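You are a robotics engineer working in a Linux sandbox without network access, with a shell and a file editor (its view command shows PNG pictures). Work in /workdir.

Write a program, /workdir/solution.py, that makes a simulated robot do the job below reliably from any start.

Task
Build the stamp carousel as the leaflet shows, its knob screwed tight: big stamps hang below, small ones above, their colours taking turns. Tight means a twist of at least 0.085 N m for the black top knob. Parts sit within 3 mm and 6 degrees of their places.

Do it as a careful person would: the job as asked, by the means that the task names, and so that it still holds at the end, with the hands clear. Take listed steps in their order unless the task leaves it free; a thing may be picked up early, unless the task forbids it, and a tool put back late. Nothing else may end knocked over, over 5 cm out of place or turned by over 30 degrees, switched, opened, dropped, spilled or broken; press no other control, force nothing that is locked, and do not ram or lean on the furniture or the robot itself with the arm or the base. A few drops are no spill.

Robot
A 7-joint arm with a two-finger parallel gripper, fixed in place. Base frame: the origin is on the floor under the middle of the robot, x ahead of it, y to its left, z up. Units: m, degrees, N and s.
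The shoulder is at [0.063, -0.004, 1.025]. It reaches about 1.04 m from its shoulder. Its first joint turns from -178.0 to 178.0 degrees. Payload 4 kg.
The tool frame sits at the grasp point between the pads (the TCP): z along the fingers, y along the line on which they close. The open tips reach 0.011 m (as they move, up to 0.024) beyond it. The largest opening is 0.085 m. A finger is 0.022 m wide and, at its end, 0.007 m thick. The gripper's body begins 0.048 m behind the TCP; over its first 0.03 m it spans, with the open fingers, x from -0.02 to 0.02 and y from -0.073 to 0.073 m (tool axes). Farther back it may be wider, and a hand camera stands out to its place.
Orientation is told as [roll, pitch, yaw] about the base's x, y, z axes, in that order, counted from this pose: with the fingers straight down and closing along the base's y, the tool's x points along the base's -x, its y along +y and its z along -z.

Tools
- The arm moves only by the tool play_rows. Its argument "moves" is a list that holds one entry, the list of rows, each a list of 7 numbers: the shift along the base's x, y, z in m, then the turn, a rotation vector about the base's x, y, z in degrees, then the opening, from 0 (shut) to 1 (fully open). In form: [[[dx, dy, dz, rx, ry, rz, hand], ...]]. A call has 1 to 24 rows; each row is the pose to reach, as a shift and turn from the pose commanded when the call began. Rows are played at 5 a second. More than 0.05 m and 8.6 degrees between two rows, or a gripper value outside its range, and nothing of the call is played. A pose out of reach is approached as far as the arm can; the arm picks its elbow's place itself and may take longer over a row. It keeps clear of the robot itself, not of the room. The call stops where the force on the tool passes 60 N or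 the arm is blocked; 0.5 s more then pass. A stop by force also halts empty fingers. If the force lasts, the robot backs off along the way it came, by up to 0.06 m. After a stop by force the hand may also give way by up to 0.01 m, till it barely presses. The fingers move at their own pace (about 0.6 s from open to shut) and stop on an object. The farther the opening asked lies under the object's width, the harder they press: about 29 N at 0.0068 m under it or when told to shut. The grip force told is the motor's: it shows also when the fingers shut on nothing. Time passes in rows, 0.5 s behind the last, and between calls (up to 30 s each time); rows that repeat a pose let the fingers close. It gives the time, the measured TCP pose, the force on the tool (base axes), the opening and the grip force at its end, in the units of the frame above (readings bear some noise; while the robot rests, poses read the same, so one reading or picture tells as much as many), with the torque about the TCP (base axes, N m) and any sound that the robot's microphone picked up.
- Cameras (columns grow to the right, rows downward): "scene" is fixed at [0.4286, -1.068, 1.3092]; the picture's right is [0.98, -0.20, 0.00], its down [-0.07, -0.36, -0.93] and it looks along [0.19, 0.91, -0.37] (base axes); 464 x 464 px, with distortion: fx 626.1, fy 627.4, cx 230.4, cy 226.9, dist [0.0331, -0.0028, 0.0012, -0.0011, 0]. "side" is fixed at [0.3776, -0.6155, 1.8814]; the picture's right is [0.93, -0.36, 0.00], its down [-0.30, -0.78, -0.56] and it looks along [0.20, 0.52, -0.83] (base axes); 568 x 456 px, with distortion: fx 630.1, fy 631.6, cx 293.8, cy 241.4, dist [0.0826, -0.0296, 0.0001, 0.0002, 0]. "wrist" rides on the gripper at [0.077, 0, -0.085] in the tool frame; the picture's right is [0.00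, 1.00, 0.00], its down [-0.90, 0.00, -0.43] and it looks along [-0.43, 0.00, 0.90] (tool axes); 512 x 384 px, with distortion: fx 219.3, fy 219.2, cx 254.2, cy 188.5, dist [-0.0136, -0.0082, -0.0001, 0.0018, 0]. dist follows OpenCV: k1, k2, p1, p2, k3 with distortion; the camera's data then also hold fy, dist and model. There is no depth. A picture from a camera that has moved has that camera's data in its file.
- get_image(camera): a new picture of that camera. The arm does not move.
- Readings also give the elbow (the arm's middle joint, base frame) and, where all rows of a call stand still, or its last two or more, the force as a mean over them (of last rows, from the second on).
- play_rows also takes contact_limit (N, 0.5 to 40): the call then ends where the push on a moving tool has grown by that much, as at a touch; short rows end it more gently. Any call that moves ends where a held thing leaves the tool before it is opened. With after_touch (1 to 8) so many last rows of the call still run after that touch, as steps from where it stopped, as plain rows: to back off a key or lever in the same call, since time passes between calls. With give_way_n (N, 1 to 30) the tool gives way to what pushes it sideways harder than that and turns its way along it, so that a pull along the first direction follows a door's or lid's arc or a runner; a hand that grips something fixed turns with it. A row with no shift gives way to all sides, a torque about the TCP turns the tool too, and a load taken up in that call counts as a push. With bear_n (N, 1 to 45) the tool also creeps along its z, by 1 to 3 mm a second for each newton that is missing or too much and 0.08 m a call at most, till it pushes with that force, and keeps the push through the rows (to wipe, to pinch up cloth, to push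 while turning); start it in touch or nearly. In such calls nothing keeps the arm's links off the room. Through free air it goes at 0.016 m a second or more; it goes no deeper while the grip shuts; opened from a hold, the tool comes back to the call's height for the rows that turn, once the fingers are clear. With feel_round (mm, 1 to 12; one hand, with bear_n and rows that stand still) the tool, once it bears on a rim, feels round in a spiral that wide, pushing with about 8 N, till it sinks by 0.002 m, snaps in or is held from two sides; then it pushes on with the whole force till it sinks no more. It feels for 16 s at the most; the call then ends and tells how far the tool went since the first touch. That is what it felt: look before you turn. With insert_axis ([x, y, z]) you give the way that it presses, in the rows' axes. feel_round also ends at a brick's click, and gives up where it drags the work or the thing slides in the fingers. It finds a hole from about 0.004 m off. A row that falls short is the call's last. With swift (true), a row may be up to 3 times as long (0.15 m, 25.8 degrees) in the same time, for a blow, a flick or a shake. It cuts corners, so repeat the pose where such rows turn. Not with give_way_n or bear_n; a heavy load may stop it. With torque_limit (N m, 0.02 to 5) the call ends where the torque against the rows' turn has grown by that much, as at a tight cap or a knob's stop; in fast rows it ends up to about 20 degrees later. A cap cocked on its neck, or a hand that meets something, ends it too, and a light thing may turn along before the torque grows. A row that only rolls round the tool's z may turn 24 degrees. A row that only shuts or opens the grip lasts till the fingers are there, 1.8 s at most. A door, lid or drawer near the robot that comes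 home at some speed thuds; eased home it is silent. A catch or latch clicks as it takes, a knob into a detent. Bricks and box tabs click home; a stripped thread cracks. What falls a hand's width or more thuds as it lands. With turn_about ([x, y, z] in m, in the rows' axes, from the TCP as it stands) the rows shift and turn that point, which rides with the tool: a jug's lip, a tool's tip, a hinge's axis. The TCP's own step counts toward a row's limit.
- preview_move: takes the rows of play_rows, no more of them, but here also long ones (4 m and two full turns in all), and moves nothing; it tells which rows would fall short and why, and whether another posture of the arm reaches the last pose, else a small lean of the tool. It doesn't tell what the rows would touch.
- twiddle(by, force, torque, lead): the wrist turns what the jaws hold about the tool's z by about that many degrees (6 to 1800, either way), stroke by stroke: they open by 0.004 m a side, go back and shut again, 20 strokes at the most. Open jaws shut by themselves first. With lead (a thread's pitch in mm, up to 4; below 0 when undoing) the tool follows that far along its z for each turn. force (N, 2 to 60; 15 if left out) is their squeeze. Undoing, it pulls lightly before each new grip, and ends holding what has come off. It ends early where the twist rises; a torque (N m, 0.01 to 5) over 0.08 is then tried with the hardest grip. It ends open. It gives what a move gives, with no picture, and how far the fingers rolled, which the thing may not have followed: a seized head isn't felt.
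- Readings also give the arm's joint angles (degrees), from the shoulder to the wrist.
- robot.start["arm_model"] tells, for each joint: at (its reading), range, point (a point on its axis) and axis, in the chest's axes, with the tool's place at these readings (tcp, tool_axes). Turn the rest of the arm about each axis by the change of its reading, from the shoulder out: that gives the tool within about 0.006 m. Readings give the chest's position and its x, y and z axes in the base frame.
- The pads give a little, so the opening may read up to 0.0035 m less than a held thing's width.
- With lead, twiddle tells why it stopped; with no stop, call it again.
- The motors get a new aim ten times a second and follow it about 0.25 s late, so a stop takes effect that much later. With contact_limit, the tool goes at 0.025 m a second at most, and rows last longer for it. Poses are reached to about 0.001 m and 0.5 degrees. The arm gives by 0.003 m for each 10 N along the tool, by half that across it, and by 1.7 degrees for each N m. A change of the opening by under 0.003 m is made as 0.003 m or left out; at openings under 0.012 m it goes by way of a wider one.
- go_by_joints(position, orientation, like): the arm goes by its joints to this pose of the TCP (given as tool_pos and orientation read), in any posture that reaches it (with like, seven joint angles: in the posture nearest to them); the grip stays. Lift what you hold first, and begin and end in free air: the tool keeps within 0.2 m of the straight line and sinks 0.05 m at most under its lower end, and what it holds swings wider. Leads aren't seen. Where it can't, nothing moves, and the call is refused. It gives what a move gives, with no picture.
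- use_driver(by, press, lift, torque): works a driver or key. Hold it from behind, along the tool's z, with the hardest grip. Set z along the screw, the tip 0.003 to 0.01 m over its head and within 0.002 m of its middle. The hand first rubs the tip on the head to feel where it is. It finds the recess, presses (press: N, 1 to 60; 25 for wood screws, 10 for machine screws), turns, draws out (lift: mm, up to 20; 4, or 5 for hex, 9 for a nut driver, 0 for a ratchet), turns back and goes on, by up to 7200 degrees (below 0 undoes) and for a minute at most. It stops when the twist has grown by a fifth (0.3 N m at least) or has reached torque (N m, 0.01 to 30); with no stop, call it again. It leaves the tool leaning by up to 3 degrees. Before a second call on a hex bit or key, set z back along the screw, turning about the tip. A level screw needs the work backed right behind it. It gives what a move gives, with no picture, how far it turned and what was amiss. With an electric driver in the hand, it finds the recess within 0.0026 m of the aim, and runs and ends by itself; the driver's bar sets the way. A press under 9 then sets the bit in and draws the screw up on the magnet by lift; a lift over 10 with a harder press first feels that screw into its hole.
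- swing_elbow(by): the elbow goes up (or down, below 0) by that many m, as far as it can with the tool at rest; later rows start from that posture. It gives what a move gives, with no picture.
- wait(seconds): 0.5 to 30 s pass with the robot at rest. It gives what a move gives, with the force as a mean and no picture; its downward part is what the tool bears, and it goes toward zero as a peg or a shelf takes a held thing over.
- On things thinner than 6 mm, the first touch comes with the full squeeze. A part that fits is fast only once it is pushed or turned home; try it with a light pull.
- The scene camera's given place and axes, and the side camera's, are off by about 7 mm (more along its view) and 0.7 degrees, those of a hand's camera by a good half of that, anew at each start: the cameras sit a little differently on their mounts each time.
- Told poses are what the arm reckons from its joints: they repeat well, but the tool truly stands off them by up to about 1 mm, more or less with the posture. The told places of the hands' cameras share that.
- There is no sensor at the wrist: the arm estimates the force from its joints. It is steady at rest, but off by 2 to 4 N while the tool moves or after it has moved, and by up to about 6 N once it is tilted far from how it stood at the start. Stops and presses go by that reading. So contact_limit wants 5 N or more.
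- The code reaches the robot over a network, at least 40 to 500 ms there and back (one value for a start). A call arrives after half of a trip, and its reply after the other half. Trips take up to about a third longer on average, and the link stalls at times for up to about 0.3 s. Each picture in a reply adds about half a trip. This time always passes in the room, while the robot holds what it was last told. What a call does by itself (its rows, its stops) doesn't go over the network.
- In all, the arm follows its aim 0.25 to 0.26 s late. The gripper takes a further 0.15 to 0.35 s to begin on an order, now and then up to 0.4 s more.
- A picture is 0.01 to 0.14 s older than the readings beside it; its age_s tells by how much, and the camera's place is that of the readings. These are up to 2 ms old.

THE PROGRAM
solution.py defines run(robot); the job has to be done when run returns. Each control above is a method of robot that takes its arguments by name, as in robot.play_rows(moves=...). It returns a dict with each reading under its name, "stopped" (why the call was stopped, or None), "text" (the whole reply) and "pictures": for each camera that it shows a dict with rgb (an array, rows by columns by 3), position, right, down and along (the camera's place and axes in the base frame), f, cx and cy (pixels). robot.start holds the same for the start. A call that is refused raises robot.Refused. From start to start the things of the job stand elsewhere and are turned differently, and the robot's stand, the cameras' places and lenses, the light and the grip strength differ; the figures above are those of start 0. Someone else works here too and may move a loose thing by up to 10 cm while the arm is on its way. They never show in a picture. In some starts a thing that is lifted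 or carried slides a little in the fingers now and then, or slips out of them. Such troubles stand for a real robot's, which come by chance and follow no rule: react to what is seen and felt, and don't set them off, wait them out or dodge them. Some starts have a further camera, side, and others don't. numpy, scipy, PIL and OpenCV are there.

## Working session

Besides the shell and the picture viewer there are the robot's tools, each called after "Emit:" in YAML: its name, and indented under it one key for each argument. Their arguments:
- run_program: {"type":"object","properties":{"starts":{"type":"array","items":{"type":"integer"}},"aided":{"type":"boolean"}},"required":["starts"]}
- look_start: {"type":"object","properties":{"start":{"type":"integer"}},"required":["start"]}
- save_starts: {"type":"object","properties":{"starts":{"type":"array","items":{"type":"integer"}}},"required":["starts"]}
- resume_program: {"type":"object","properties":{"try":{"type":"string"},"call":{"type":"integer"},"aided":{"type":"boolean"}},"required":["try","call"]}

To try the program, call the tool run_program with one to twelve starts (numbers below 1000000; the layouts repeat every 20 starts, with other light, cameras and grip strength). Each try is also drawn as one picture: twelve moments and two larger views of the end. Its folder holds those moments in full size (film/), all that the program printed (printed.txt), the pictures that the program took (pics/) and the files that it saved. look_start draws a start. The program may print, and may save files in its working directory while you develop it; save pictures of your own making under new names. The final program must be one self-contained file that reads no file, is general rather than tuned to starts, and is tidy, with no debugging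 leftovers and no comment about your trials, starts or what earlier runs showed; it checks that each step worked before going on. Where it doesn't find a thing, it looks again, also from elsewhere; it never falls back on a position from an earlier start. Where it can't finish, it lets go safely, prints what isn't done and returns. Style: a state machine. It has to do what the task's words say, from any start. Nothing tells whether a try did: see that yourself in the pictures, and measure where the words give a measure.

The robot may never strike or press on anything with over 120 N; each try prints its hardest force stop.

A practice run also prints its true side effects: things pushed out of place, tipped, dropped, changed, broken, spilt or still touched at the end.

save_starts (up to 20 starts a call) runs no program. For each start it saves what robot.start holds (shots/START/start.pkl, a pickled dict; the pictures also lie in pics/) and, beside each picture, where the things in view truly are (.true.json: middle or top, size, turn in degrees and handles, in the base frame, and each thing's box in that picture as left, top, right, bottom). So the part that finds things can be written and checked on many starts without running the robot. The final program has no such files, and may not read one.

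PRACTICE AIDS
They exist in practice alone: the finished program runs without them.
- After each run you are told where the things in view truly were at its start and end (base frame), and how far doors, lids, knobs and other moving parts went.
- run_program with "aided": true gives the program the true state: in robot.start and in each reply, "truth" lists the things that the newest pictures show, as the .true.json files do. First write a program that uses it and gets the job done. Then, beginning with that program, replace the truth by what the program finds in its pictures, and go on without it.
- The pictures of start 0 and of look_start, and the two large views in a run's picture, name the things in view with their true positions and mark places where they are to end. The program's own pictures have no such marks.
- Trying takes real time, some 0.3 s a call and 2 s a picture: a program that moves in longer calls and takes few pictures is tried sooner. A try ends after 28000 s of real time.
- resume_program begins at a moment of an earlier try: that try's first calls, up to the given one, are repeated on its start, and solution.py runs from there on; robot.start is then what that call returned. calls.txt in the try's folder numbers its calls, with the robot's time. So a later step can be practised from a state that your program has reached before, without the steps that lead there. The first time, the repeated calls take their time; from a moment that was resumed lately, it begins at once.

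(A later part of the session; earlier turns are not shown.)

```bash
cd /workdir && cat src/p6_plans.py src/p3_search.py; cat mkresume.py
```

```text
# ------------------------------------------------------------------------------ grasps

SPARE = 15 * MM     # by so much the fingers open wider than a part
TIGHTEST = 1.5 * MM  # the least room round the hand ...
ROOMY = 9 * MM      # ... and that beyond which more is no better


class Use(Enum):
    """What a hold is good for."""
    PLACE = auto()      # the part can go on to its place
    TURN_UP = auto()    # it has fallen over, and can be set down a quarter turn more upright
    SHIFT = auto()      # it can only be set down elsewhere, the way it was


class Hold(NamedTuple):
    """A way to have a part between the pads."""
    use: Use
    height: float       # of the held spot, along the part's axis
    width: float
    heading: float
    tilt: float
    cost: float = 0.0


class Grasp(NamedTuple):
    merit: float        # the room round the hand, less something for awkwardness
    hold: Hold
    aim: np.ndarray
    entry: np.ndarray   # the aim from which the hand comes in ...
    way_out: np.ndarray  # ... and that to which it takes the part


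def viewpoint(aim):
    """The aim from which a part is looked at before it is taken."""
    return shifted(aim, 30 * MM * (UP - level(aim[3])))


def entry_over(aim, kind):
    return shifted(aim, UP * max(20 * MM, kind.height - kind.grip_height + 14 * MM))


def grip_point_for(step, tilt, height):
    """Where a part goes between the pads, so that they keep off a floor that far under it or,
    for a flat part, just brush it."""
    point, room = np.array(step.grip_point) * MM, height - np.clip(height - 2.5 * MM, -MM, MM)
    sine, cosine = np.sin(np.radians(tilt)), np.cos(np.radians(tilt))
    if (point - PAD_CORNER) @ (sine, 0, -cosine) <= room:
        return point
    inward = min(room / max(2 * sine, 1e-6), -PAD_CORNER[0])
    return PAD_CORNER + (inward, 0, (inward * sine - room) / cosine)


def holds(part, step, is_flat):
    """The ways to hold a part: the handy ones, and the makeshift ones."""
    kind, tilts = part.kind, (0, 15, 30, 45, 60)
    usual = kind.grip_height, kind.grip_width
    if not part.lies:
        use, tilt = (Use.PLACE, 0 if is_flat else step.tilt) if part.upright else (Use.TURN_UP, 55)
        headings = range(-165, 166, 15)
        return ([Hold(use, *usual, heading, tilt, is_flat * ROOMY) for heading in headings],
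                [Hold(Use.SHIFT, *usual, heading, tilt, 20 * MM) for heading in headings for tilt in tilts])
    along = bearing(-part.axis)
    grips = [(usual, angle, skew) for angle in (0, 180) for skew in (0, -15, 15, -30, 30)]
    grips += [((0.1 * kind.height, 2 * kind.radius), angle, skew) for angle in (0, 180) for skew in (-15, 0, 15)]
    grips += [((0.5 * kind.height, kind.height), angle, skew) for angle in (90, 270) for skew in (-15, 0, 15)]
    return ([Hold(Use.TURN_UP, *usual, along, tilt) for tilt in (55, 45)],
            [Hold(Use.SHIFT, *spot, wrap(along + angle + skew), tilt, (20 + abs(skew) / 6 + (spot != usual)) * MM)
             for spot, angle, skew in grips for tilt in tilts])


def try_hold(arm, bench, part, hold, over_floor):
    """The grasp for a hold: from above or else, to get under the wheels, from the side. None
    if the arm does not reach or has no room."""
    grip_point = grip_point_for(bench.step_for(part.kind), hold.tilt, over_floor)
    aim = aim_at(part.point(hold.height), grip_point, hold.heading, hold.tilt)
    if not arm.reaches(aim, viewpoint(aim), shifted(aim, 80 * MM * UP)):
        return None
    points = hand_points(round((hold.width + SPARE) / MM))

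    def room_at(on_way, headroom=0.0):
        return bench.room(carry(pose_of(on_way), points), part, headroom)

    def room_toward(end):
        return min(room_at(aim, HEADROOM), room_at((aim + end) / 2, HEADROOM), room_at(end))

    entry = way_out = entry_over(aim, part.kind)
    room, cost = room_at(aim), hold.cost + abs(hold.heading) * 0.015 * MM
    if room < TIGHTEST and bench.wheel and hold.use is not Use.PLACE:
        entry = way_out = shifted(aim, 15 * MM * UP - 40 * MM * level(hold.heading))
        room, cost = room_toward(entry), cost + 3 * MM
    if room >= TIGHTEST and bench.wheel and bench.from_rod(part) < BIG_WHEEL.radius:
        outward = level(bearing(part.point(part.kind.height / 2) - bench.rod))
        way_out = shifted(aim, 15 * MM * UP + (BIG_WHEEL.radius + 15 * MM - bench.from_rod(part)) * outward)
        room = min(room, room_toward(way_out)) if arm.reaches(way_out) else 0.0
    return Grasp(min(room, ROOMY) - cost, hold, aim, entry, way_out) if room >= TIGHTEST else None


def plan_grasp(arm, bench, part, makeshift=True):
    """The best way to take a part, or None."""
    kind = part.kind
    floor = min(part.position[2], part.point(kind.height)[2], np.inf if bench.is_on_foot(part) else bench.board)
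    over_floor = kind.grip_width / 2 if part.lies else part.point(kind.grip_height)[2] - floor
    for rank in holds(part, bench.step_for(kind), over_floor < 5 * MM)[:1 + makeshift]:
        grasps = [grasp for hold in rank if (grasp := try_hold(arm, bench, part, hold, over_floor))]
        if grasps:
            return max(grasps, key=lambda grasp: grasp.merit)
    return None


def between_pads(part, tool, hold):
    """A part in the tool frame, after the closing pads have centred it and set it square."""
    pose = np.linalg.inv(tool) @ part.pose
    spot, axis = carry(pose, UP * hold.height), pose[:3, 2]
    square = axis * ((0, 1, 0) if abs(axis[1]) > 0.7 else (1, 0, 1))
    twist = np.append(-spot[1] * Y, np.cross(axis, square / np.linalg.norm(square)))
    return Part(part.kind, twisted(pose, twist, spot))


def upright_tilt(held):
    """The hand's tilt at which the part that it holds is upright."""
    return float(np.degrees(np.arctan2(held.axis[0], -held.axis[2])))


def plan_putting_down(arm, bench, held, hold):
    """An aim that sets the held part on a free place of the board, from which it can be taken
    well; or None."""
    kind, tilt = held.kind, hold.tilt if hold.use is Use.SHIFT else upright_tilt(held)
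    if abs(tilt) > 90:      # a part that was on its head is laid on its side
        tilt -= np.copysign(90, tilt)
    points, obstacles = hand_points(round((hold.width + SPARE) / MM)), bench.obstacles()
    middle = held.point(kind.height / 2)
    bulk = np.concatenate([held.bulk(), hand_points(round(hold.width / MM))])
    height = -((bulk - middle) @ hand_rotation(0, tilt)[2]).min()
    enough = max(kind.radius, kind.height / 2) + 30 * MM
    places = sorted(bench.places, key=lambda place: -min(clearance(place[None], obstacles, 0.2), enough))
    best_merit, best_aim = -1.0, None
    for place in [place for place in places if not bench.is_in_way(standing(kind, place))][:40]:
        for heading in sorted(range(-150, 181, 30), key=abs):
            aim = aim_at(place + UP * height, middle, heading, tilt)
            part = at_rest(Part(kind, pose_of(aim) @ held.pose), bench.board)
            if bench.is_in_way(part) or not arm.reaches(aim, shifted(aim, 120 * MM * UP)):
                continue
            room = min(clearance(carry(pose_of(aim), points), obstacles),
                       min(clearance(np.array([[x, y, bench.board]]), obstacles, 0.2) - radius
                           for x, y, radius, _ in part.columns()))
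            grasp = room > 4 * MM and plan_grasp(arm, bench, part, makeshift=False)
            merit = grasp.merit + grasp.hold.cost + min(room, ROOMY) if grasp else -0.5
            if merit > 1.6 * ROOMY:
                return aim
            if room > 4 * MM and merit > best_merit:
                best_merit, best_aim = merit, aim
    return best_aim


# ------------------------------------------------------------- finding parts, calibrating

ON_TABLE = shifts(10 * MM, X, Y)
SPINNING = turns(10, UP)
FAIR, GOOD = 0.55, 0.8      # shares of an outline that the pictures confirm


def table_freedom(part):
    return ON_TABLE + (SPINNING if part.kind.rim or not part.upright else [])


def propped_freedom(part):
    return table_freedom(part) + shifts(3 * MM, UP) + (turns(4, X, Y) if part.kind.rim or part.lies else [])


def best_yaw(part, view):
    """A wheel turned to the nearest angle at which its forks match the picture."""
    return max((standing(part.kind, part.position, part.yaw + angle) for angle in range(-30, 30, 3)),
               key=lambda trial: contrast(view, trial))


def spots(view, kind, z):
    """Points of height z at which the picture has a blob of a part's colour and size, with
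    bare ground round it."""
    inner = 0.9 * kind.seat if kind.rim else np.abs(kind.solids[0][1][:, 0]).max()
    mask, ground = view.mask(kind.colour), view.mask("wood") | view.ground
    if kind.family != "sleeve":
        _, labels, stats, _ = cv2.connectedComponentsWithStats(1 - mask, connectivity=4)
        widest = 1.2 * inner * view.focus[0] / max(view.pose[2, 3] - z, 0.05)
        mask |= (stats[:, cv2.CC_STAT_AREA] < widest ** 2)[labels]
    depth = cv2.GaussianBlur(cv2.distanceTransform(mask, cv2.DIST_L2, 5), (0, 0), 1.0)
    peaks = (depth >= cv2.dilate(depth, np.ones((7, 7), np.uint8))) & (depth > 0.7)
    points = []
    for v, u in sorted(np.argwhere(peaks), key=lambda pixel: -depth[tuple(pixel)]):
        point = view.at_height((u, v), z)
        if point is None or any(apart(point, other) < inner for other in points):
            continue
        if not 0.5 < (depth[v, u] + 0.7) / (inner * view.scale(point)) < 1.6:
            continue
        ring = view.project(point + lathe((0, kind.radius / MM + 7)))
        columns, rows = ring[view.shows(ring)].round().astype(int).T
        if ground[rows, columns].sum() > 0.3 * max(len(rows), 12):
            points.append(point)
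    return points


def standing_guesses(view, kind, floor):
    """Parts of a kind that seem to stand upright at the height `floor`."""
    for point in spots(view, kind, floor + kind.mark):
        part = standing(kind, point - UP * kind.mark)
        yield best_yaw(part, view) if kind.rim else part


def lying_guesses(view, kind, floor):
    """Parts of a kind that seem to lie on their side at the height `floor`."""
    match = partial(contrast, view)
    for point in spots(view, lying_look(kind), floor + kind.grip_width / 2):
        place = np.append(point[:2], floor)
        if kind is SLEEVE:      # it has no head: the spot may be anywhere along it
            angle = max(range(90, 270, 10), key=lambda angle: match(lying(kind, place, angle)))
            yield max((lying(kind, place + level(angle) * along * MM, angle) for along in range(-24, 25, 6)), key=match)
        else:
            yield max((lying(kind, place, angle) for angle in range(0, 360, 15)), key=match)


def search(views, kind, guesses, floor, is_likely=bool, freedom=table_freedom):
    """The parts of a kind that the pictures agree on."""
    found = []
    for view in views:
        for guess in filter(is_likely, guesses(view, kind, floor)):
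            if all(apart(guess.position, part.position) > 5 * MM for part in found):
                part = fit(guess, [view], freedom(guess))
                if part.support > FAIR:
                    found.append(fit(part, views, freedom(guess), 4))
    return [part for part in found if part.support > FAIR]


def surest(parts):
    """The parts, the surest first, without those that are one with a surer one."""
    distinct = []
    for part in sorted(parts, key=lambda part: -part.support):
        mark = part.point(part.look.mark)
        if all(apart(mark, other.point(other.look.mark)) > 1.5 * part.kind.radius for other in distinct):
            distinct.append(part)
    return distinct


def shows_hole(view, knob):
    """Whether a knob that seems to stand upright has a dark hole in its upper face."""
    for x, y in itertools.product((-1.5 * MM, 0, 1.5 * MM), repeat=2):
        middle, ring = (view.project(knob.point(KNOB.height) + (x, y, 0) + lathe((0, r))) for r in (0, 6))
        if np.percentile(view.fall("black", middle[None], ring[None]), 15) > 0.1:
            return True
    return False


def seen_in_hand(view, part):
    """A held part where the picture shows it, if it has slid. Sleeves and the knob show too
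    little between the fingers to tell."""
    across = view.tool[:3, 1]
    ahead = np.cross(across, UP)
    freedom = shifts(1.5 * MM, ahead, UP) + shifts(0.3 * MM, across)
    if part.kind.rim:
        seen = fit(part, [view], freedom + turns(4, across) + turns(1, ahead) + turns(3, UP))
        return seen if seen.support > 0.35 else part
    if part.kind is WASHER:
        seen = fit(Part(SHADED_WASHER, part.pose), [view], freedom)
    elif part.kind.family == "stamp":
        seen = max((fit(Part(part.kind, frame(-slide * UP) @ part.pose), [view],
                        shifts(0.4 * MM, X, Y) + shifts(3 * MM, UP), 4)
                    for slide in (0, 6 * MM, 12 * MM)), key=lambda trial: trial.support)
    else:
        return part
    has_slid = seen.support > FAIR and np.linalg.norm(seen.position - part.position) > 2.5 * MM
    return Part(part.kind, seen.pose) if has_slid else part


def find_foot(view):
    """The foot, at the height that its size in the picture tells; or None."""
    feet = [fit(guess, [view], shifts(30 * MM, X, Y, UP), 8)
            for floor in view.pose[2, 3] - np.geomspace(0.22, 0.6, 9)
            for guess in standing_guesses(view, FOOT, floor)]
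    feet = [foot for foot in feet if foot.support > 0.7 and foot.in_view > 50]
    return max(feet, key=lambda foot: foot.support * foot.in_view, default=None)


def calibrate(views, parts, mount=np.eye(4)):
    """Calibrates camera and arm by pictures of the same parts, taken from several sides.
    The parts, which stand on one board, are moved to their true places."""
    calibration = Calibration(mount, np.mean([view.drift for view in views], axis=0))
    mount_size, joint_size = np.repeat([5 * MM, np.radians(0.6)], 3), np.radians(0.07)
    part_size = np.array([10 * MM, 10 * MM, 0.2 * MM, 0, 0, 0.1])
    wobble_size = np.repeat([0.25 * MM, np.radians(0.03)], 3)
    # The unknowns: the mount, the joints' offsets, the board's height, each part, each view.
    board, first_part, first_view = 13, 14, 14 + 6 * len(parts)
    so_far = np.zeros(first_view + 6 * len(views))
    for reach in (8, 8, 5, 3, 2, 2):
        rows, offsets = [], []
        for i, view in enumerate(views):
            view.correct(calibration)
            for k, part in enumerate(parts):
                edges = find_edges(view, part, reach)
                camera = -edges.rows(view.pose[:3, 3]) @ np.kron(np.eye(2), view.pose[:3, :3])
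                row = np.zeros((len(camera), len(so_far)))
                row[:, :6] = camera * mount_size
                for j, (point, axis) in enumerate(view.joints):
                    row[:, 6 + j] = -edges.rows(point)[:, 3:] @ axis * joint_size
                row[:, board] = edges.gains[:, 2] * 10 * MM
                row[:, first_part + 6 * k:][:, :6] = edges.rows(part.position) * part_size
                row[:, first_view + 6 * i:][:, :6] = camera * wobble_size
                rows.append(row)
                offsets.append(edges.offsets)
        step = solve(np.concatenate(rows), np.concatenate(offsets), so_far, reach / 3)
        so_far[:first_view] += step[:first_view]
        mount = mount @ twisted(np.eye(4), step[:6] * mount_size, np.zeros(3))
        calibration = calibration._replace(mount=mount, offsets=so_far[6:13] * joint_size)
        for k, part in enumerate(parts):
            twist = step[first_part + 6 * k:][:6] * part_size
            twist[2] += step[board] * 10 * MM
            part.pose = twisted(part.pose, twist, part.position)
    for view in views:
        view.correct(calibration)
    return calibration
"""mkresume.py run k n [extra.py]: dev build that takes over at the k-th SURVEY of a run and stops after n parts; prints the call to resume from"""
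import sys,base64,subprocess
from t16 import *
run,k,n=sys.argv[1],int(sys.argv[2]),int(sys.argv[3])
b,V=last_survey(run,k); b0=startup(runpics(run)); L=open(f'runs/{run}/trace.txt').read().split('\n')
t0=float([re.search(r't=(\S+)',l)[1] for l in L if l.startswith('SURVEY')][k]); C=pickle.load(open(f'runs/{run}/calls.pkl','rb'))
call=next(i for i,c in enumerate(C) if isinstance(c[2],dict) and c[2].get('time_s')==t0 and 'tool_pos' in c[2])
wheels=[]
for j,kind in ((2,BIG_WHEEL),(6,SMALL_WHEEL)):
    if b.done>j:
        d=b.done; b.done=j; b.finish_step(b.fit_wheel(standing(kind,b.rod+UP*STEPS[j].seat),V[:3])); b.recount_forks(V[:3]); b.done=d
        wheels.append((j,b.wheel.pose,[f and STEPS[j+1].kinds.index(f)+1 for f in b.forks],b.first_fork))
data=dict(model=C[0][2]['arm_model'],cal=tuple(b.cal),tint=b.tint,rod=b.rod,yaw=b0.yaw,done=b.done,pegs=b0.pegs,places=b0.places,wheels=wheels)
tail=f'''
import base64 as _b64
def _resumed(robot):
    d = _pk.loads(_b64.b64decode({base64.b64encode(pickle.dumps(data))!r}))
    spy = _Spy(robot); spy.start = dict(robot.start, arm_model=d['model'])
    B = Builder(spy); B.arm.calibration = Calibration(*d['cal']); B.tint = d['tint']; B.arm.adopt(B.arm.reading)
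    b = B.bench = Bench(standing(FOOT, d['rod'])); b.yaw, b.pegs, b.places = d['yaw'], d['pegs'], d['places']
    for j, pose, forks, first in d['wheels']:
        b.done = j; b.finish_step(Part(STEPS[j].kinds[0], pose)); b.forks = [f and STEPS[j + 1].kinds[f - 1] for f in forks]; b.first_fork = first
    b.done = d['done']; B.setbacks = 1; B.start = lambda: State.SURVEY; left = [{n}]; check = B.check
    def chk():
        s = check(); left[0] -= B.setbacks == 0
        return s if left[0] else State.DONE
    B.check = chk
    return B
def run(robot):
    try: _resumed(robot).run()
    except Exception:
        _say(_tb.format_exc()); raise
    finally:
        open('trace.txt', 'w').write('\\n'.join(_TR) + '\\n'); _pk.dump(_CALLS, open('calls.pkl', 'wb'))
'''
subprocess.run(['./build.sh','dev']); open('solution.py','a').write(tail+(open(sys.argv[4]).read() if len(sys.argv)>4 else ''))
print('resume',run,'call',call,'t',t0,[w[2] for w in wheels]); print([l for l in open(f'runs/{run}/calls.txt') if l.split() and l.split()[0].rstrip(':.')==str(call)][:1])
```

```bash
cd /workdir && cat src/p1_models.py; 
```

```text
"""Builds the stamp carousel: sleeves, washers and wheels go over the rod, the stamps are
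hung in the wheels' forks, and the knob is screwed tight.

Everything is found with the wrist camera, by fitting outlines of the parts to its pictures.
Lengths are in metres and angles in degrees, in the robot's base frame.
"""
import copy
import itertools
from collections import Counter
from contextlib import suppress
from dataclasses import dataclass, replace
from enum import Enum, auto
from functools import lru_cache, partial
from typing import NamedTuple

import cv2
import numpy as np
from scipy.spatial.transform import Rotation

MM = 0.001
X, Y, UP = np.eye(3)


# ------------------------------------------------------------------------------ frames

def turn(axis, degrees):
    return Rotation.from_rotvec(np.asarray(axis, float) * degrees, degrees=True).as_matrix()


def frame(position, rotation=np.eye(3)):
    result = np.eye(4)
    result[:3, :3], result[:3, 3] = rotation, position
    return result


def carry(pose, points):
    """Takes points from the frame `pose` into the frame around it."""
    return np.asarray(points) @ pose[:3, :3].T + pose[:3, 3]


def twisted(pose, twist, pivot):
    """`pose` after a shift (twist[:3]) and a turn about `pivot` (twist[3:], radians)."""
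    rotation = Rotation.from_rotvec(twist[3:]).as_matrix()
    return frame(pivot + twist[:3] - rotation @ pivot, rotation) @ pose


def level(degrees):
    """The level unit vector with that bearing."""
    return np.array([np.cos(np.radians(degrees)), np.sin(np.radians(degrees)), 0.0])


def bearing(vector):
    return float(np.degrees(np.arctan2(vector[1], vector[0])))


def wrap(degrees, period=360.0):
    return (degrees + period / 2) % period - period / 2


def apart(a, b):
    """Distance of two points as seen from above."""
    return float(np.hypot(a[0] - b[0], a[1] - b[1]))


# ------------------------------------------------------------------------------- parts

PLATE = 4 * MM          # thickness of the wheels' plates


def lathe(*profile):
    """Surface points of a convex round solid, from (height, radius) pairs in mm."""
    ring = np.array([level(a) for a in np.arange(0, 360, 7.5)])
    return np.concatenate([ring * r + UP * z for z, r in profile]) * MM


def fork_rim(flat, slot_end, tip, slot, root_width, tip_width):
    """Points and tangents round the top face of a wheel with six forks (sizes in mm)."""
    middle = flat * level(30)[:2]
    root = middle + (middle[1] - root_width) / level(30)[0] * level(-60)[:2]
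    half = [((slot_end, slot - 1), (slot_end, 1)), ((tip - 2, slot), (slot_end + 2, slot)),
            ((tip, tip_width - 1.5), (tip, slot + 1.5)), (root + (2, 0), (tip - 2, tip_width)),
            (middle + level(-60)[:2], root + 1.5 * level(120)[:2])]
    sides = [((b[0], -b[1]), (a[0], -a[1])) for a, b in half] + half
    points, tangents = [], []
    for a, b in np.array(sides, float):
        for share in np.linspace(0, 1, max(2, int(np.linalg.norm(b - a) / 2.5))):
            points.append([*(a + share * (b - a)), PLATE / MM])
            tangents.append([*(b - a) / np.linalg.norm(b - a), 0])
    forks = [turn(UP, a).T for a in range(0, 360, 60)]
    return (np.concatenate([np.array(points) @ fork for fork in forks]) * MM,
            np.concatenate([np.array(tangents) @ fork for fork in forks]))


@dataclass(frozen=True, eq=False)
class Kind:
    """A kind of part. Its frame has z along its axis and the origin in its underside."""
    name: str
    family: str
    colour: str             # what it is spotted by
    solids: tuple           # (colour, surface points) of the convex pieces that show well
    mark: float             # height of the spot that it is spotted by
    radius: float
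    height: float
    grip_height: float = 0.0
    grip_width: float = 0.0
    rim: tuple = ()         # wheels: outline of the plate
    seat: float = 0.0       # wheels: radius at which the stamps hang
    sink: float = 0.0       # stamps: height that is level with the plate's top when hung


def big_stamp(colour):
    head = lathe((38, 5), (42, 9.9), (46, 10.2), (53, 10.3), (56, 9.1), (57.5, 4))
    neck = lathe((14, 4.3), (38, 4.4))
    return Kind(f"big {colour} stamp", "stamp", colour, ((colour, head), (colour, neck)),
                49 * MM, 13.5 * MM, 58 * MM, 50 * MM, 20.5 * MM, sink=42 * MM)


def small_stamp(colour):
    head = lathe((31, 4), (34.2, 7.9), (37.5, 8.2), (43, 8.3), (45.8, 7.2), (47.5, 3.2))
    neck = lathe((11, 3.6), (31, 3.9))
    return Kind(f"small {colour} stamp", "stamp", colour, ((colour, head), (colour, neck)),
                40 * MM, 9.5 * MM, 48 * MM, 42.5 * MM, 16.6 * MM, sink=34 * MM)


BORE = 4.2      # radius of the holes, in mm
FOOT = Kind("foot", "foot", "black", (("black", lathe((0, 61.7), (7, 62.2))),),
            4 * MM, 62 * MM, 16 * MM)
SLEEVE = Kind("sleeve", "sleeve", "black", (("black", lathe((56, BORE))),),
              56 * MM, 6.8 * MM, 56 * MM, 46 * MM, 13.3 * MM)
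SLEEVE_RIM = replace(SLEEVE, solids=(("white", lathe((56, 6.8))),))
LYING_SLEEVE = replace(SLEEVE, colour="steel", solids=(("steel", lathe((0, 5), (56, 5))),), mark=28 * MM)
WASHER = Kind("washer", "washer", "white", (("white", lathe((3, 11))),),
              3 * MM, 11 * MM, 3 * MM, 1.5 * MM, 21.4 * MM)
SHADED_WASHER = replace(WASHER, solids=(("any", lathe((3, 11))), ("any", lathe((1.5, BORE)))))
KNOB = Kind("knob", "knob", "black",
            (("black", lathe((0, 11.8), (12, 12.7), (16.7, 12.2), (18.7, 11.2), (21, 3))),),
            10 * MM, 13 * MM, 21 * MM, 13 * MM, 25.8 * MM)
BIG_WHEEL = Kind("big wheel", "wheel", "grey", (),
                 4 * MM, 75 * MM, 24 * MM, 19 * MM, 19.1 * MM,
                 rim=fork_rim(50.5, 50.1, 73.5, 5.5, 14, 13.1), seat=57.3 * MM)
SMALL_WHEEL = Kind("small wheel", "wheel", "grey", (),
                   4 * MM, 57.5 * MM, 24 * MM, 19 * MM, 19.1 * MM,
                   rim=fork_rim(36.8, 34.7, 55.3, 5, 13.5, 12.6), seat=39.7 * MM)
RED, BLUE = big_stamp("red"), big_stamp("blue")
GREEN, YELLOW = small_stamp("green"), small_stamp("yellow")

BOARD = 9 * MM          # thickness of the board that the parts wait on
PEG = 9 * MM            # the washers wait on pegs of this height
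ROD_TOP = 193 * MM      # over the board
ROD_SHOULDER = 183 * MM  # where the rod's thin, threaded tip begins
FOOT_RIM = 7 * MM       # height of the foot's edge
HEADROOM = 33 * MM      # free height under the hanging stamps


@dataclass(eq=False)
class Part:
    kind: Kind
    pose: np.ndarray
    support: float = 1.0    # share of its outline in view that the pictures confirmed
    in_view: int = 0        # points of its outline that were in view

    @property
    def position(self):
        return self.pose[:3, 3]

    @property
    def axis(self):
        return self.pose[:3, 2]

    @property
    def yaw(self):
        return bearing(self.pose[:3, 0])

    @property
    def upright(self):
        return self.axis[2] > 0.7

    @property
    def lies(self):
        """Whether it is on its side."""
        return abs(self.axis[2]) <= 0.7

    @property
    def look(self):
        """The kind, as it shows in this posture."""
        return self.kind if self.upright else lying_look(self.kind)

    def point(self, height):
        return self.position + self.axis * height

    def bulk(self):
        """Points round the cylinder that the part fits into."""
        radius, height = self.kind.radius / MM, self.kind.height / MM
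        return carry(self.pose, lathe((0, radius), (height, radius), (0, radius / 2), (0, 0)))

    def columns(self):
        """The part as upright cylinders to keep clear of: (x, y, radius, top)."""
        kind = self.kind
        if kind.rim:
            return [(*self.position[:2], kind.radius, self.point(PLATE + 3 * MM)[2]),
                    (*self.position[:2], 10 * MM, self.point(kind.height)[2])]
        rise = kind.radius * np.hypot(*self.axis[:2])
        return [(*self.point(height)[:2], kind.radius, self.point(height)[2] + rise)
                for height in np.linspace(kind.height, 0, 1 if self.upright else 5)]


def lying_look(kind):
    """A standing sleeve mirrors the board and shows little but its bore; a lying one shows whole."""
    return LYING_SLEEVE if kind is SLEEVE else kind


def standing(kind, place, yaw=0.0):
    return Part(kind, frame(place, turn(UP, yaw)))


def upturned(part):
    return Part(part.kind, part.pose @ frame(UP * part.kind.height, turn(X, 180)))


def lying(kind, place, direction):
    """A part on its side, with its mark over `place` and its top toward `direction`."""
    thickness = kind.grip_width / 2
    droop = np.degrees((kind.radius - thickness) / (0.75 * kind.height))
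    rotation = turn(UP, direction) @ turn(Y, 90 + droop)
    return Part(kind, frame(place + UP * thickness - rotation[:, 2] * lying_look(kind).mark, rotation))


def at_rest(part, floor):
    """A part after it has been let go just over a floor of that height."""
    place = np.append(part.point(part.look.mark)[:2], floor)
    if part.lies:           # of a sleeve, either end may count as its top
        return lying(part.kind, place, 180 + wrap(bearing(part.axis) - 180, 180 if part.kind is SLEEVE else 360))
    stood = standing(part.kind, place, part.yaw)
    return stood if part.upright else upturned(stood)


# -------------------------------------------------------------------------------- hand

FINGERS_DOWN = np.diag([-1.0, 1.0, -1.0])
FULL_OPENING = 85 * MM
CAMERA_IN_TOOL = frame(np.array([77, 0, -85]) * MM, turn(Y, -25.5) @ turn(UP, 90))
PAD_CORNER = np.array([-11, 0, 24.3]) * MM      # the pads' lowest point when the hand leans


class Calibration(NamedTuple):
    """How the truth differs from what the robot tells."""
    mount: np.ndarray = np.eye(4)       # the camera's pose, seen from its told one
    drift: np.ndarray = np.zeros(3)     # between the told places of camera and tool
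    offsets: np.ndarray = np.zeros(7)   # of the joints' readings, in radians

    def skew(self, joints):
        """The frame that turns a told pose into the true one; `joints` are (point, axis)."""
        result = np.eye(4)
        for (point, axis), offset in zip(joints, self.offsets):
            result = twisted(result, np.append(np.zeros(3), axis * offset), point)
        return result


def hand_rotation(heading, tilt):
    """The fingers lean by `tilt` toward `heading`, with the camera on that side."""
    return turn(UP, heading) @ turn(Y, -tilt) @ turn(UP, 180) @ FINGERS_DOWN


def prism(x_range, outline):
    """Corners of a convex piece of the hand: an outline in (y, z) drawn along x, in mm."""
    return np.array([[(x, y, z) for y, z in outline] for x in x_range], float) * MM


def block(x_range, half_width, z_range):
    (low, high), w = z_range, half_width
    return prism(x_range, [(-w, low), (w, low), (w, high), (-w, high)])


@lru_cache(maxsize=None)
def hand_pieces(opening_mm):
    """The hand as convex pieces in the tool frame; the first six are the fingers."""
    pad = opening_mm / 2
    swing = np.arcsin((pad - 5.5) / 57.5)
    joint = -77.5 + 57.5 * np.cos(swing)
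    tip = joint + 44.5
    knee_y, knee_z = 30.6 + 31.7 * np.sin(swing + 1.0), -83.5 + 31.7 * np.cos(swing + 1.0)
    finger = [
        prism((-11, 11), [(pad, tip), (pad + 7.5, tip), (pad + 10, tip - 38), (pad, tip - 38)]),
        prism((-14, 14), [(pad + 2, tip - 36), (pad + 14, tip - 36), (pad + 31, joint - 3),
                          (knee_y + 7, knee_z), (knee_y, knee_z - 8), (25, -92)]),
        prism((-19.5, 19.5), [(pad + 1.5, joint + 4), (pad + 13, joint + 4), (20, -80), (7, -80)])]
    return finger + [piece * (1, -1, 1) for piece in finger] + [
        block((-22, 22), 38, (-85, -53)),           # palm
        block((-38, 38), 40, (-140, -88)),          # body
        block((-46, 46), 46, (-330, -140)),         # wrist
        block((-57, -32), 22, (-120, -83)),         # box behind the palm
        block((38, 98), 20, (-118, -82)),           # camera and its stalk
        block((37, 80), 46, (-162, -140))]          # housing above the camera


@lru_cache(maxsize=None)
def hand_points(opening_mm, with_fingers=True):
    """Points all over the hand, in the tool frame."""
    spacing, points = 7 * MM, []
    for near, far in hand_pieces(opening_mm)[0 if with_fingers else 6:]:
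        rim = np.concatenate([np.linspace(a, b, int(np.linalg.norm(b - a) / spacing) + 2)[1:]
                              for a, b in zip(near, np.roll(near, -1, axis=0))])
        middle, depth = rim.mean(axis=0), far[0] - near[0]
        face = np.concatenate([middle + (rim[::2] - middle) * share for share in (0.2, 0.45, 0.7)])
        points += [rim + depth * share for share in np.linspace(0, 1, int(depth[0] / spacing) + 2)]
        points += [face, face + depth]
    return np.concatenate(points)


def clearance(points, columns, enough=30 * MM):
    """The least gap between some points and upright cylinders (x, y, radius, top)."""
    columns = np.array(columns)
    points = points[points[:, 2] < columns[:, 3].max() + enough]
    aside = np.hypot(points[:, :1] - columns[:, 0], points[:, 1:2] - columns[:, 1]) - columns[:, 2]
    return float(np.maximum(aside, points[:, 2:] - columns[:, 3]).min(initial=enough))
```

```bash
cd /workdir && cat src/p2_vision.py; cat tail_dev.py fault_dev.py; cat tr.sh sum.sh
```

```text
# ---------------------------------------------------------------------------- pictures

# Colours are taken relative to the board's. Each mix of them falls by about 1 from a thing of
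# that colour to the board. An edge of the colour "any" is a change of colour either way.
COLOUR_MIXES = {
    "red": (1.2, -1.3, -0.4), "blue": (-1.0, -0.4, 0.9), "green": (-1.5, 1.4, -0.4),
    "yellow": (0.4, 0.5, -1.4), "grey": (-0.7, 0.0, 2.0), "white": (0.0, 0.0, 1.0),
    "black": (-0.6, -0.5, -0.3), "any": ((0.6, -2.5), (0.6, 0.0), (0.6, 2.5))}
# Shading makes rounded things look this many pixels slimmer than they are.
EDGE_LOSS = {"red": 0.3, "blue": 0.3, "green": 0.3, "yellow": 0.3, "black": 0.2}


def board_colour(rgb, tint=None):
    """The board's colour in a picture; `tint` is its colour in an earlier one."""
    pixels = rgb[::4, ::4].reshape(-1, 3).astype(np.float32) + 1
    brightness = pixels.mean(axis=1)
    if tint is None:
        pixels = pixels[brightness > 0.6 * np.percentile(brightness, 80)]
        warmth = pixels[:, 0] / pixels[:, 2]
        return np.median(pixels[warmth > np.median(warmth)], axis=0)
    ratio = pixels / tint
    gain = ratio.mean(axis=1)
    alike = (np.ptp(ratio, axis=1) < 0.12 * gain) & (gain > 0.5)
    return tint * (np.percentile(gain[alike], 60) if alike.sum() > 200 else 1.0)


class View:
    """A picture of the wrist camera, with the pose it was taken from."""

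    def __init__(self, picture, arm, tint):
        self.focus = np.array([picture["f"], picture.get("fy", picture["f"])])
        self.centre = np.array([picture["cx"], picture["cy"]])
        self.distortion = np.array(picture.get("dist", np.zeros(5)), float)
        axes = np.array([picture["right"], picture["down"], picture["along"]]).T
        self.told = frame(picture["position"], Rotation.from_matrix(axes).as_matrix())
        self.tint = board_colour(picture["rgb"], tint)
        self.rgb = cv2.GaussianBlur(picture["rgb"].astype(np.float32), (0, 0), 0.6) / self.tint
        self.drift = (self.told @ np.linalg.inv(CAMERA_IN_TOOL) - arm.told)[:3, 3]
        self.joints = arm.joints
        self.correct(arm.calibration)
        self.hidden = self.finger_mask(arm.width)
        self.ground = np.zeros_like(self.hidden)    # what parts may lie on, other than wood

    def correct(self, calibration):
        nominal = calibration.skew(self.joints) @ frame(-calibration.drift) @ self.told
        self.pose = nominal @ calibration.mount
        self.inverse = np.linalg.inv(self.pose)
        self.tool = nominal @ np.linalg.inv(CAMERA_IN_TOOL)

    def finger_mask(self, opening):
        mask = np.zeros(self.rgb.shape[:2], np.uint8)
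        for piece in hand_pieces(round(opening / MM))[:7]:
            corners = carry(self.tool, piece.reshape(-1, 3))
            inside = (corners[:, None] + np.linspace(0, 1, 5)[:, None, None, None]
                      * (corners[None] - corners[:, None])).reshape(-1, 3)
            pixels = self.project(inside)
            pixels = pixels[np.abs(pixels - self.centre).max(axis=1) < 500]
            if len(pixels) > 2:
                cv2.fillConvexPoly(mask, cv2.convexHull(pixels.round().astype(np.int32)), 1)
        return cv2.dilate(mask, np.ones((5, 5), np.uint8))

    def without(self, mask):
        """The same picture with some more of it set aside."""
        view = copy.copy(self)
        view.hidden = self.hidden | cv2.dilate(mask, np.ones((5, 5), np.uint8))
        return view

    def covered_by(self, *solids):
        mask = np.zeros_like(self.hidden)
        for points in solids:
            pixels = np.clip(self.project(points), -2000, 2000).round().astype(np.int32)
            cv2.fillConvexPoly(mask, cv2.convexHull(pixels), 1)
        return mask

    def behind(self, *solids):
        """The same picture without what some convex solids cover."""
        return self.without(self.covered_by(*solids))

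    def project(self, points):
        """Pixels of points; those far outside the field of view land far off the picture."""
        local = carry(self.inverse, points)
        flat = local[..., :2] / np.maximum(local[..., 2:], 1e-3)
        x, y = flat[..., 0], flat[..., 1]
        r2 = np.minimum(x * x + y * y, 3.0)
        k1, k2, p1, p2, k3 = self.distortion
        radial = 1 + r2 * (k1 + r2 * (k2 + r2 * k3))
        near_x, near_y = np.clip(x, -2, 2), np.clip(y, -2, 2)
        bent = np.stack([x * radial + 2 * p1 * near_x * near_y + p2 * (r2 + 2 * near_x ** 2),
                         y * radial + 2 * p2 * near_x * near_y + p1 * (r2 + 2 * near_y ** 2)], -1)
        return bent * self.focus + self.centre

    def at_height(self, pixel, z):
        """The point of height z that a pixel shows, or None."""
        matrix = np.array([[self.focus[0], 0, self.centre[0]],
                           [0, self.focus[1], self.centre[1]], [0, 0, 1]])
        flat = cv2.undistortPoints(np.array([[pixel]], float), matrix, self.distortion)[0, 0]
        ray, origin = self.pose[:3, :3] @ (*flat, 1), self.pose[:3, 3]
        if ray[2] > -0.3 or origin[2] < z:
            return None
        return origin + ray * (z - origin[2]) / ray[2]

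    def scale(self, point):
        """Pixels to the metre at a point."""
        return self.focus[0] / max(carry(self.inverse, point)[2], 0.02)

    def shows(self, pixels):
        rows, columns = self.hidden.shape
        u, v = np.clip(pixels, -1, (columns, rows)).round().astype(int).T
        inside = (u > 2) & (u < columns - 3) & (v > 2) & (v < rows - 3)
        return inside & (self.hidden[v % rows, u % columns] == 0)

    def fall(self, colour, inner, outer):
        """How much a colour falls from the pixels `inner` to the pixels `outer`."""
        a, b = (cv2.remap(self.rgb, pixels.astype(np.float32), None, cv2.INTER_LINEAR,
                          borderMode=cv2.BORDER_REPLICATE) for pixels in (inner, outer))
        if colour == "steel":       # of any brightness, but never as warm as the board
            return np.log((a + 0.03) / (b + 0.03)) @ (-2.5, 0, 2.5)
        change = (a - b) @ np.array(COLOUR_MIXES[colour])
        return np.linalg.norm(change, axis=-1) if colour == "any" else change

    def mask(self, colour):
        red, green, blue = cv2.split(self.rgb + 0.03)
        light = (red + green + blue) / 3
        found = {
            "red": lambda: (red > 1.55 * green) & (red > 0.4),
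            "blue": lambda: (blue > 2.0 * red) & (blue > 0.5),
            "green": lambda: (green > 1.5 * red) & (green > blue) & (green > 0.3),
            "yellow": lambda: (green > 1.75 * blue) & (red < 1.4 * green) & (green > 0.4),
            "grey": lambda: (blue > 1.25 * red) & (blue < 1.9 * red) & (light > 0.6),
            "steel": lambda: (blue > 1.2 * red) & (blue < 1.6 * red) & (green < blue),
            "white": lambda: (blue > 1.12 * red) & (blue < 1.4 * red) & (light > 0.9),
            "wood": lambda: (blue > 0.7 * red) & (blue < 1.13 * red) & (light > 0.5),
            "black": lambda: (light < 0.45) | (light < 0.8) & (blue > 1.13 * red)}[colour]()
        return (found & (self.hidden == 0)).astype(np.uint8)


# ---------------------------------------------------------------------- fitting outlines

def silhouette(view, points):
    """Evenly spaced points of a convex solid's silhouette, and its corners in the picture."""
    pixels = view.project(points)
    corners = cv2.convexHull(pixels.astype(np.float32), returnPoints=False)[:, 0]
    loop = np.append(corners, corners[0])
    run = np.append(0, np.cumsum(np.linalg.norm(np.diff(pixels[loop], axis=0), axis=1)))
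    stops = np.linspace(0, run[-1], int(np.clip(run[-1] / 2, 12, 120)), endpoint=False)
    outline = np.stack([np.interp(stops, run, axis) for axis in points[loop].T], axis=1)
    return outline, pixels[corners].astype(np.float32)


def outlines(view, part):
    """The visible outline of a part, piece by piece: (colour, points, pixels, normals)."""
    pieces = []
    solids = [(colour, *silhouette(view, carry(part.pose, points)))
              for colour, points in part.look.solids]
    for colour, points, own in solids:
        pixels = view.project(points)
        free = np.array([colour == "any" or all(
            cv2.pointPolygonTest(hull, tuple(pixel), True) < -1.5
            for _, _, hull in solids if hull is not own) for pixel in pixels])
        along = np.roll(pixels, -1, axis=0) - np.roll(pixels, 1, axis=0)
        pieces.append((colour, points[free], pixels[free], along[free]))
    if part.kind.rim:
        points, tangents = part.kind.rim
        pixels = view.project(carry(part.pose, points))
        along = view.project(carry(part.pose, points + tangents * MM)) - pixels
        pieces.append((part.kind.colour, carry(part.pose, points), pixels, along))
    result = []
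    for colour, points, pixels, along in pieces:
        normals = along[:, ::-1] * (1, -1) / (np.linalg.norm(along, axis=1)[:, None] + 1e-9)
        seen = view.shows(pixels)
        if seen.any():
            result.append((colour, points[seen], pixels[seen], normals[seen]))
    return result


@dataclass
class Edges:
    """Edges found across an outline."""
    points: np.ndarray      # the outline's points that have one
    gains: np.ndarray       # pixels that each moves across the outline per metre of shift
    offsets: np.ndarray     # pixels from each to its edge
    sought: int             # points of the outline that were in view

    def rows(self, pivot):
        """How the offsets answer a twist about `pivot`."""
        return np.hstack([self.gains, np.cross(self.points - pivot, self.gains)])


def find_edges(view, part, reach):
    steps = np.arange(-reach - 1.5, reach + 1.6, 0.5)
    found, sought = [(np.zeros((0, 3)), np.zeros((0, 3)), np.zeros(0))], 0
    for colour, points, pixels, normals in outlines(view, part):
        lines = pixels[:, None] + steps[:, None] * normals[:, None]
        fall, places = view.fall(colour, lines[:, :-4], lines[:, 4:]), steps[2:-2]
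        peak = (fall[:, 1:-1] >= fall[:, :-2]) & (fall[:, 1:-1] > fall[:, 2:])
        merit = peak * np.minimum(fall[:, 1:-1], 0.6) * np.exp(-0.5 * (places[1:-1] / reach) ** 2)
        row, best = np.arange(len(points)), merit.argmax(axis=1) + 1
        before, top, after = (fall[row, best + k] for k in (-1, 0, 1))
        offsets = places[best] + 0.25 * (before - after) / np.minimum(before - 2 * top + after, -1e-6)
        good = (merit.max(axis=1) > 0) & (top > 0.12) & view.shows(pixels + offsets[:, None] * normals)
        gains = np.stack([((view.project(points + 1e-4 * axis) - pixels) * normals).sum(axis=1)
                          for axis in (X, Y, UP)], axis=1) / 1e-4
        found.append((points[good], gains[good], offsets[good] + EDGE_LOSS.get(colour, 0)))
        sought += len(points)
    return Edges(*(np.concatenate(column) for column in zip(*found)), sought)


def solve(rows, offsets, so_far, tolerance):
    """A robust least-squares step for unknowns whose likely size is 1."""
    step = np.zeros(rows.shape[1])
    for _ in range(5):
        weights = 2 / (1 + ((offsets - rows @ step) / tolerance) ** 2)
        step = np.linalg.solve(rows.T @ (rows * weights[:, None]) + np.eye(len(step)),
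                               rows.T @ (weights * offsets) - so_far)
    return step


def shifts(size, *directions):
    return [np.append(size * direction, np.zeros(3)) for direction in directions]


def turns(degrees, *axes):
    return [np.append(np.zeros(3), np.radians(degrees) * axis) for axis in axes]


def fit(part, views, freedom, reach=6):
    """Moves a part, by the twists in `freedom`, till its outline lies on the pictures' edges."""
    freedom = np.array(freedom).T
    moved, so_far = Part(part.kind, part.pose), np.zeros(freedom.shape[1])
    for pixels in (reach, reach, max(reach / 2, 2), 2, 2):
        pivot = moved.point(part.kind.grip_height)
        edges = [find_edges(view, moved, pixels) for view in views]
        rows = np.concatenate([e.rows(pivot) for e in edges]) @ freedom
        offsets = np.concatenate([e.offsets for e in edges])
        step = solve(rows, offsets, so_far, pixels / 3)
        so_far += step
        moved.pose = twisted(moved.pose, freedom @ step, pivot)
    moved.in_view = sum(e.sought for e in edges)
    moved.support = np.sum(np.abs(offsets - rows @ step) < 1.0) / max(moved.in_view, 12)
    return moved


def contrast(view, part):
    """How well a part's outline matches the picture just where it is."""
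    falls = [view.fall(colour, (pixels - 1.5 * normals)[None], (pixels + 1.5 * normals)[None])[0]
             for colour, _, pixels, normals in outlines(view, part)]
    return float(np.clip(np.concatenate(falls), -0.4, 0.4).mean()) if falls else 0.0


# ---- development only
import pickle as _pk, traceback as _tb
_TR, _CALLS = [], []
def _say(*a): _TR.append(' '.join(str(x) for x in a))
class _Spy:
    def __init__(s, robot):
        s._r = robot; s.start = robot.start; s.Refused = robot.Refused; s.n = 0; s.npic = 0
        _CALLS.append(('start', {}, s._strip(robot.start))); s.hook = None
    def _strip(s, r):
        r = dict(r); r['pictures'] = {c: {k: v for k, v in p.items() if k != 'rgb'} for c, p in (r.get('pictures') or {}).items()}
        return r
    def __getattr__(s, name):
        f = getattr(s._r, name)
        def call(**kw):
            s.n += 1
            try: r = f(**kw)
            except s.Refused as e:
                _CALLS.append((name, kw, str(e))); _say('   REFUSED', s.n, name, e); raise
            _CALLS.append((name, kw, s._strip(r)))
            if name == 'get_image': s.npic += 1; _say('   pic', s.npic, 'call', s.n)
            elif r.get('stopped') or name != 'play_rows' or len(kw) > 1 or 'sound' in r['text'] or 'hear' in r['text']:
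                _say('   call', s.n, name, {k: v for k, v in kw.items() if k not in ('moves', 'like', 'orientation', 'position')}, r['tool_pos'], 'F', r['force'], 'w', r['grip_width'], (r.get('stopped') or '')[:60], {k: v for k, v in r.items() if 'sound' in k or 'hear' in k or 'roll' in k or 'went' in k})
            return r
        return call
_fit = fit
def fit(part, views, freedom, reach=6):
    import sys
    out = _fit(part, views, freedom, reach); who = sys._getframe(1).f_code.co_name
    if who == '<genexpr>': who = sys._getframe(2).f_code.co_name
    if who not in ('search', 'find_foot', '<listcomp>', 'flat_or_propped'):
        _say('     fit', who, part.kind.name, 'at', out.position.round(4), 'd', ((out.point(part.kind.grip_height) - part.point(part.kind.grip_height)) * 1000).round(1), 'lean', np.degrees(out.axis[:2]).round(1), ('yaw %.1f' % out.yaw) if part.kind.rim else '', 'sup %.2f/%d' % (out.support, out.in_view))
    return out
def _wrap(name):
    f = getattr(Builder, name)
    def g(self, *a):
        b = self.bench
        _say('%s t=%s step=%d fork=%d' % (name.upper(), self.arm.reading['time_s'], b.done if b else 0, b.fork if b else 0), *a)
        r = f(self, *a); b = self.bench
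        if name == 'grasp' and b.strays: _say('   STRAYS', [(p.kind.name, p.upright, p.position.round(3).tolist(), round(p.support, 2)) for p in b.strays])
        if name in ('start', 'survey'): _say('   rod', b.rod.round(4), 'yaw %.1f' % b.yaw, [k and k.colour for k in b.forks], '; '.join('%s%s %s %.2f' % (p.kind.name.replace(' stamp', ''), '' if p.upright else ' LYING %d' % bearing(p.axis), (p.position * 1000).round().astype(int).tolist(), p.support) for p in b.loose))
        return r
    setattr(Builder, name, g)
for _s in State:
    if _s is not State.DONE: _wrap(_s.name.lower())
_wrap('after')
_take = Builder.take
def _tk(self, part, grasp, *a):
    if grasp.hold.use is not Use.PLACE or grasp.hold.cost:
        _say('TAKE', part.kind.name, (part.position * 1000).round().astype(int).tolist(), 'dir %d' % bearing(part.axis) if part.lies else 'up' if part.upright else 'head', grasp.hold.use.name, 'h %.0f w %.0f hd %d tilt %d' % (grasp.hold.height * 1000, grasp.hold.width * 1000, grasp.hold.heading, grasp.hold.tilt), 'side' if apart(grasp.aim, grasp.entry) > .01 else '')
    return _take(self, part, grasp, *a)
Builder.take = _tk
_settle = Arm.settle
def _st(self, aim):
    n = self.robot.n; _settle(self, aim); _say('     settle', aim.round(4).tolist(), 'err', ((self.pose[:3, 3] - aim[:3]) * 1000).round(1), 'F', self.reading['force'])
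Arm.settle = _st
def run(robot):
    try: Builder(_Spy(robot)).run()
    except Exception:
        _say(_tb.format_exc()); raise
    finally:
        open('trace.txt', 'w').write('\n'.join(_TR) + '\n'); _pk.dump(_CALLS, open('calls.pkl', 'wb'))

# ---- fault injection (development only): the fingers open for a moment, some rows after the lift began
import random as _rnd, json as _js
_PLAN = _js.load(open('/workdir/plan.json'))
class _Faulty:
    def __init__(s, robot):
        s._real = robot; s.start = robot.start; s.Refused = robot.Refused; s.left = None; s.spy = None
    def __getattr__(s, name): return getattr(s._real, name)
    def play_rows(s, **kw):
        rows = [list(r) for r in kw['moves'][0]]
        if s.left is None or len(kw) > 1 or rows[-1][6] > 0:
            s.left = None
            return s._real.play_rows(**kw)
        if s.left >= len(rows):
            s.left -= len(rows); return s._real.play_rows(**kw)
        k, s.left = s.left, None
        rows = rows[:k + 3]
        for r in rows[k:]: r[6] = s.spy.width / FULL_OPENING + 0.08
        s._real.play_rows(moves=[rows]); s.spy.n += 1; _CALLS.append(('x', {}, ''))
        r = s._real.play_rows(moves=[[[0, 0, 0, 0, 0, 0, 0]] * 2])
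        r['stopped'] = 'INJECTED the held thing left the tool; the commanded pose is now the measured one'
        return r
def _faulty_builder(robot):
    f = _Faulty(robot); spy = _Spy(f); f.spy = spy
    spy.rng = _rnd.Random(int(robot.start['pictures']['wrist']['rgb'].sum()) + _PLAN.get('seed', 0)); spy.width = 0.02
    b = Builder(spy); b.faulty = f; b.had = Counter()
    return b
def _arm_fault(name):
    f = getattr(Builder, name)
    def g(self):
        k = self.held.kind; step = self.bench.done; rng = self.robot.rng
        p = _PLAN['p'].get(str(step), 0)
        if self.had[step] < _PLAN.get('max', 1) and self.setbacks == 0 and rng.random() < p:
            self.had[step] += 1; self.robot.width = self.arm.width
            self.faulty.left = rng.randrange(*_PLAN['rows'])
            _say('   FAULT', self.faulty.left, k.name)
        return f(self)
    setattr(Builder, name, g)
for _n in ('thread', 'hang', 'mount'): _arm_fault(_n)
def run(robot):
    try: _faulty_builder(robot).run()
    except Exception:
        _say(_tb.format_exc()); raise
    finally:
        open('trace.txt', 'w').write('\n'.join(_TR) + '\n'); _pk.dump(_CALLS, open('calls.pkl', 'wb'))
#!/bin/bash
# tr.sh run n_before n_after [k]: context round k-th AFTER
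f=runs/$1/trace.txt
n=$(grep -n "^AFTER" $f | sed -n "${4:-1}p" | cut -d: -f1)
sed -n "$((n-$2)),$((n+$3))p" $f | cut -c1-${W:-230}
#!/bin/bash
# sum.sh run : states in short, setbacks in full
grep -E "^[A-Z]|FAULT|INJECTED|left the tool|^   rod" runs/$1/trace.txt | python3 -c "
import sys,re
last=None;n=0
for l in sys.stdin:
    l=l.rstrip(); w=l.split()
    if w[0] in('CHOOSE','RECOVER','GRASP','CHECK','PARK','HANG','THREAD','START','MOUNT','SCREW','TIGHTEN','SURVEY','PUT_DOWN'): continue
    if w[0]=='rod':
        odd=[p.strip() for p in l.split('] ',2)[-1].split(';') if 'LYING' in p or (p.split() and p.split()[-1][0].isdigit() and float(p.split()[-1])<.8)]
        l='      odd: '+'; '.join(odd) if odd else ''
    elif w[0]=='call': l='   lost at '+re.search(r'\[.*?\]',l)[0]+' call '+w[1]
    l=l.replace('np.False_','LYING').replace('np.True_','up').replace('np.float64','').replace('State.','').replace(' fork=0','')
    key=re.sub(r't=\S+','',l)
    if l and key!=last: print(l[:${W:-200}])
    last=key if l else last
"
```

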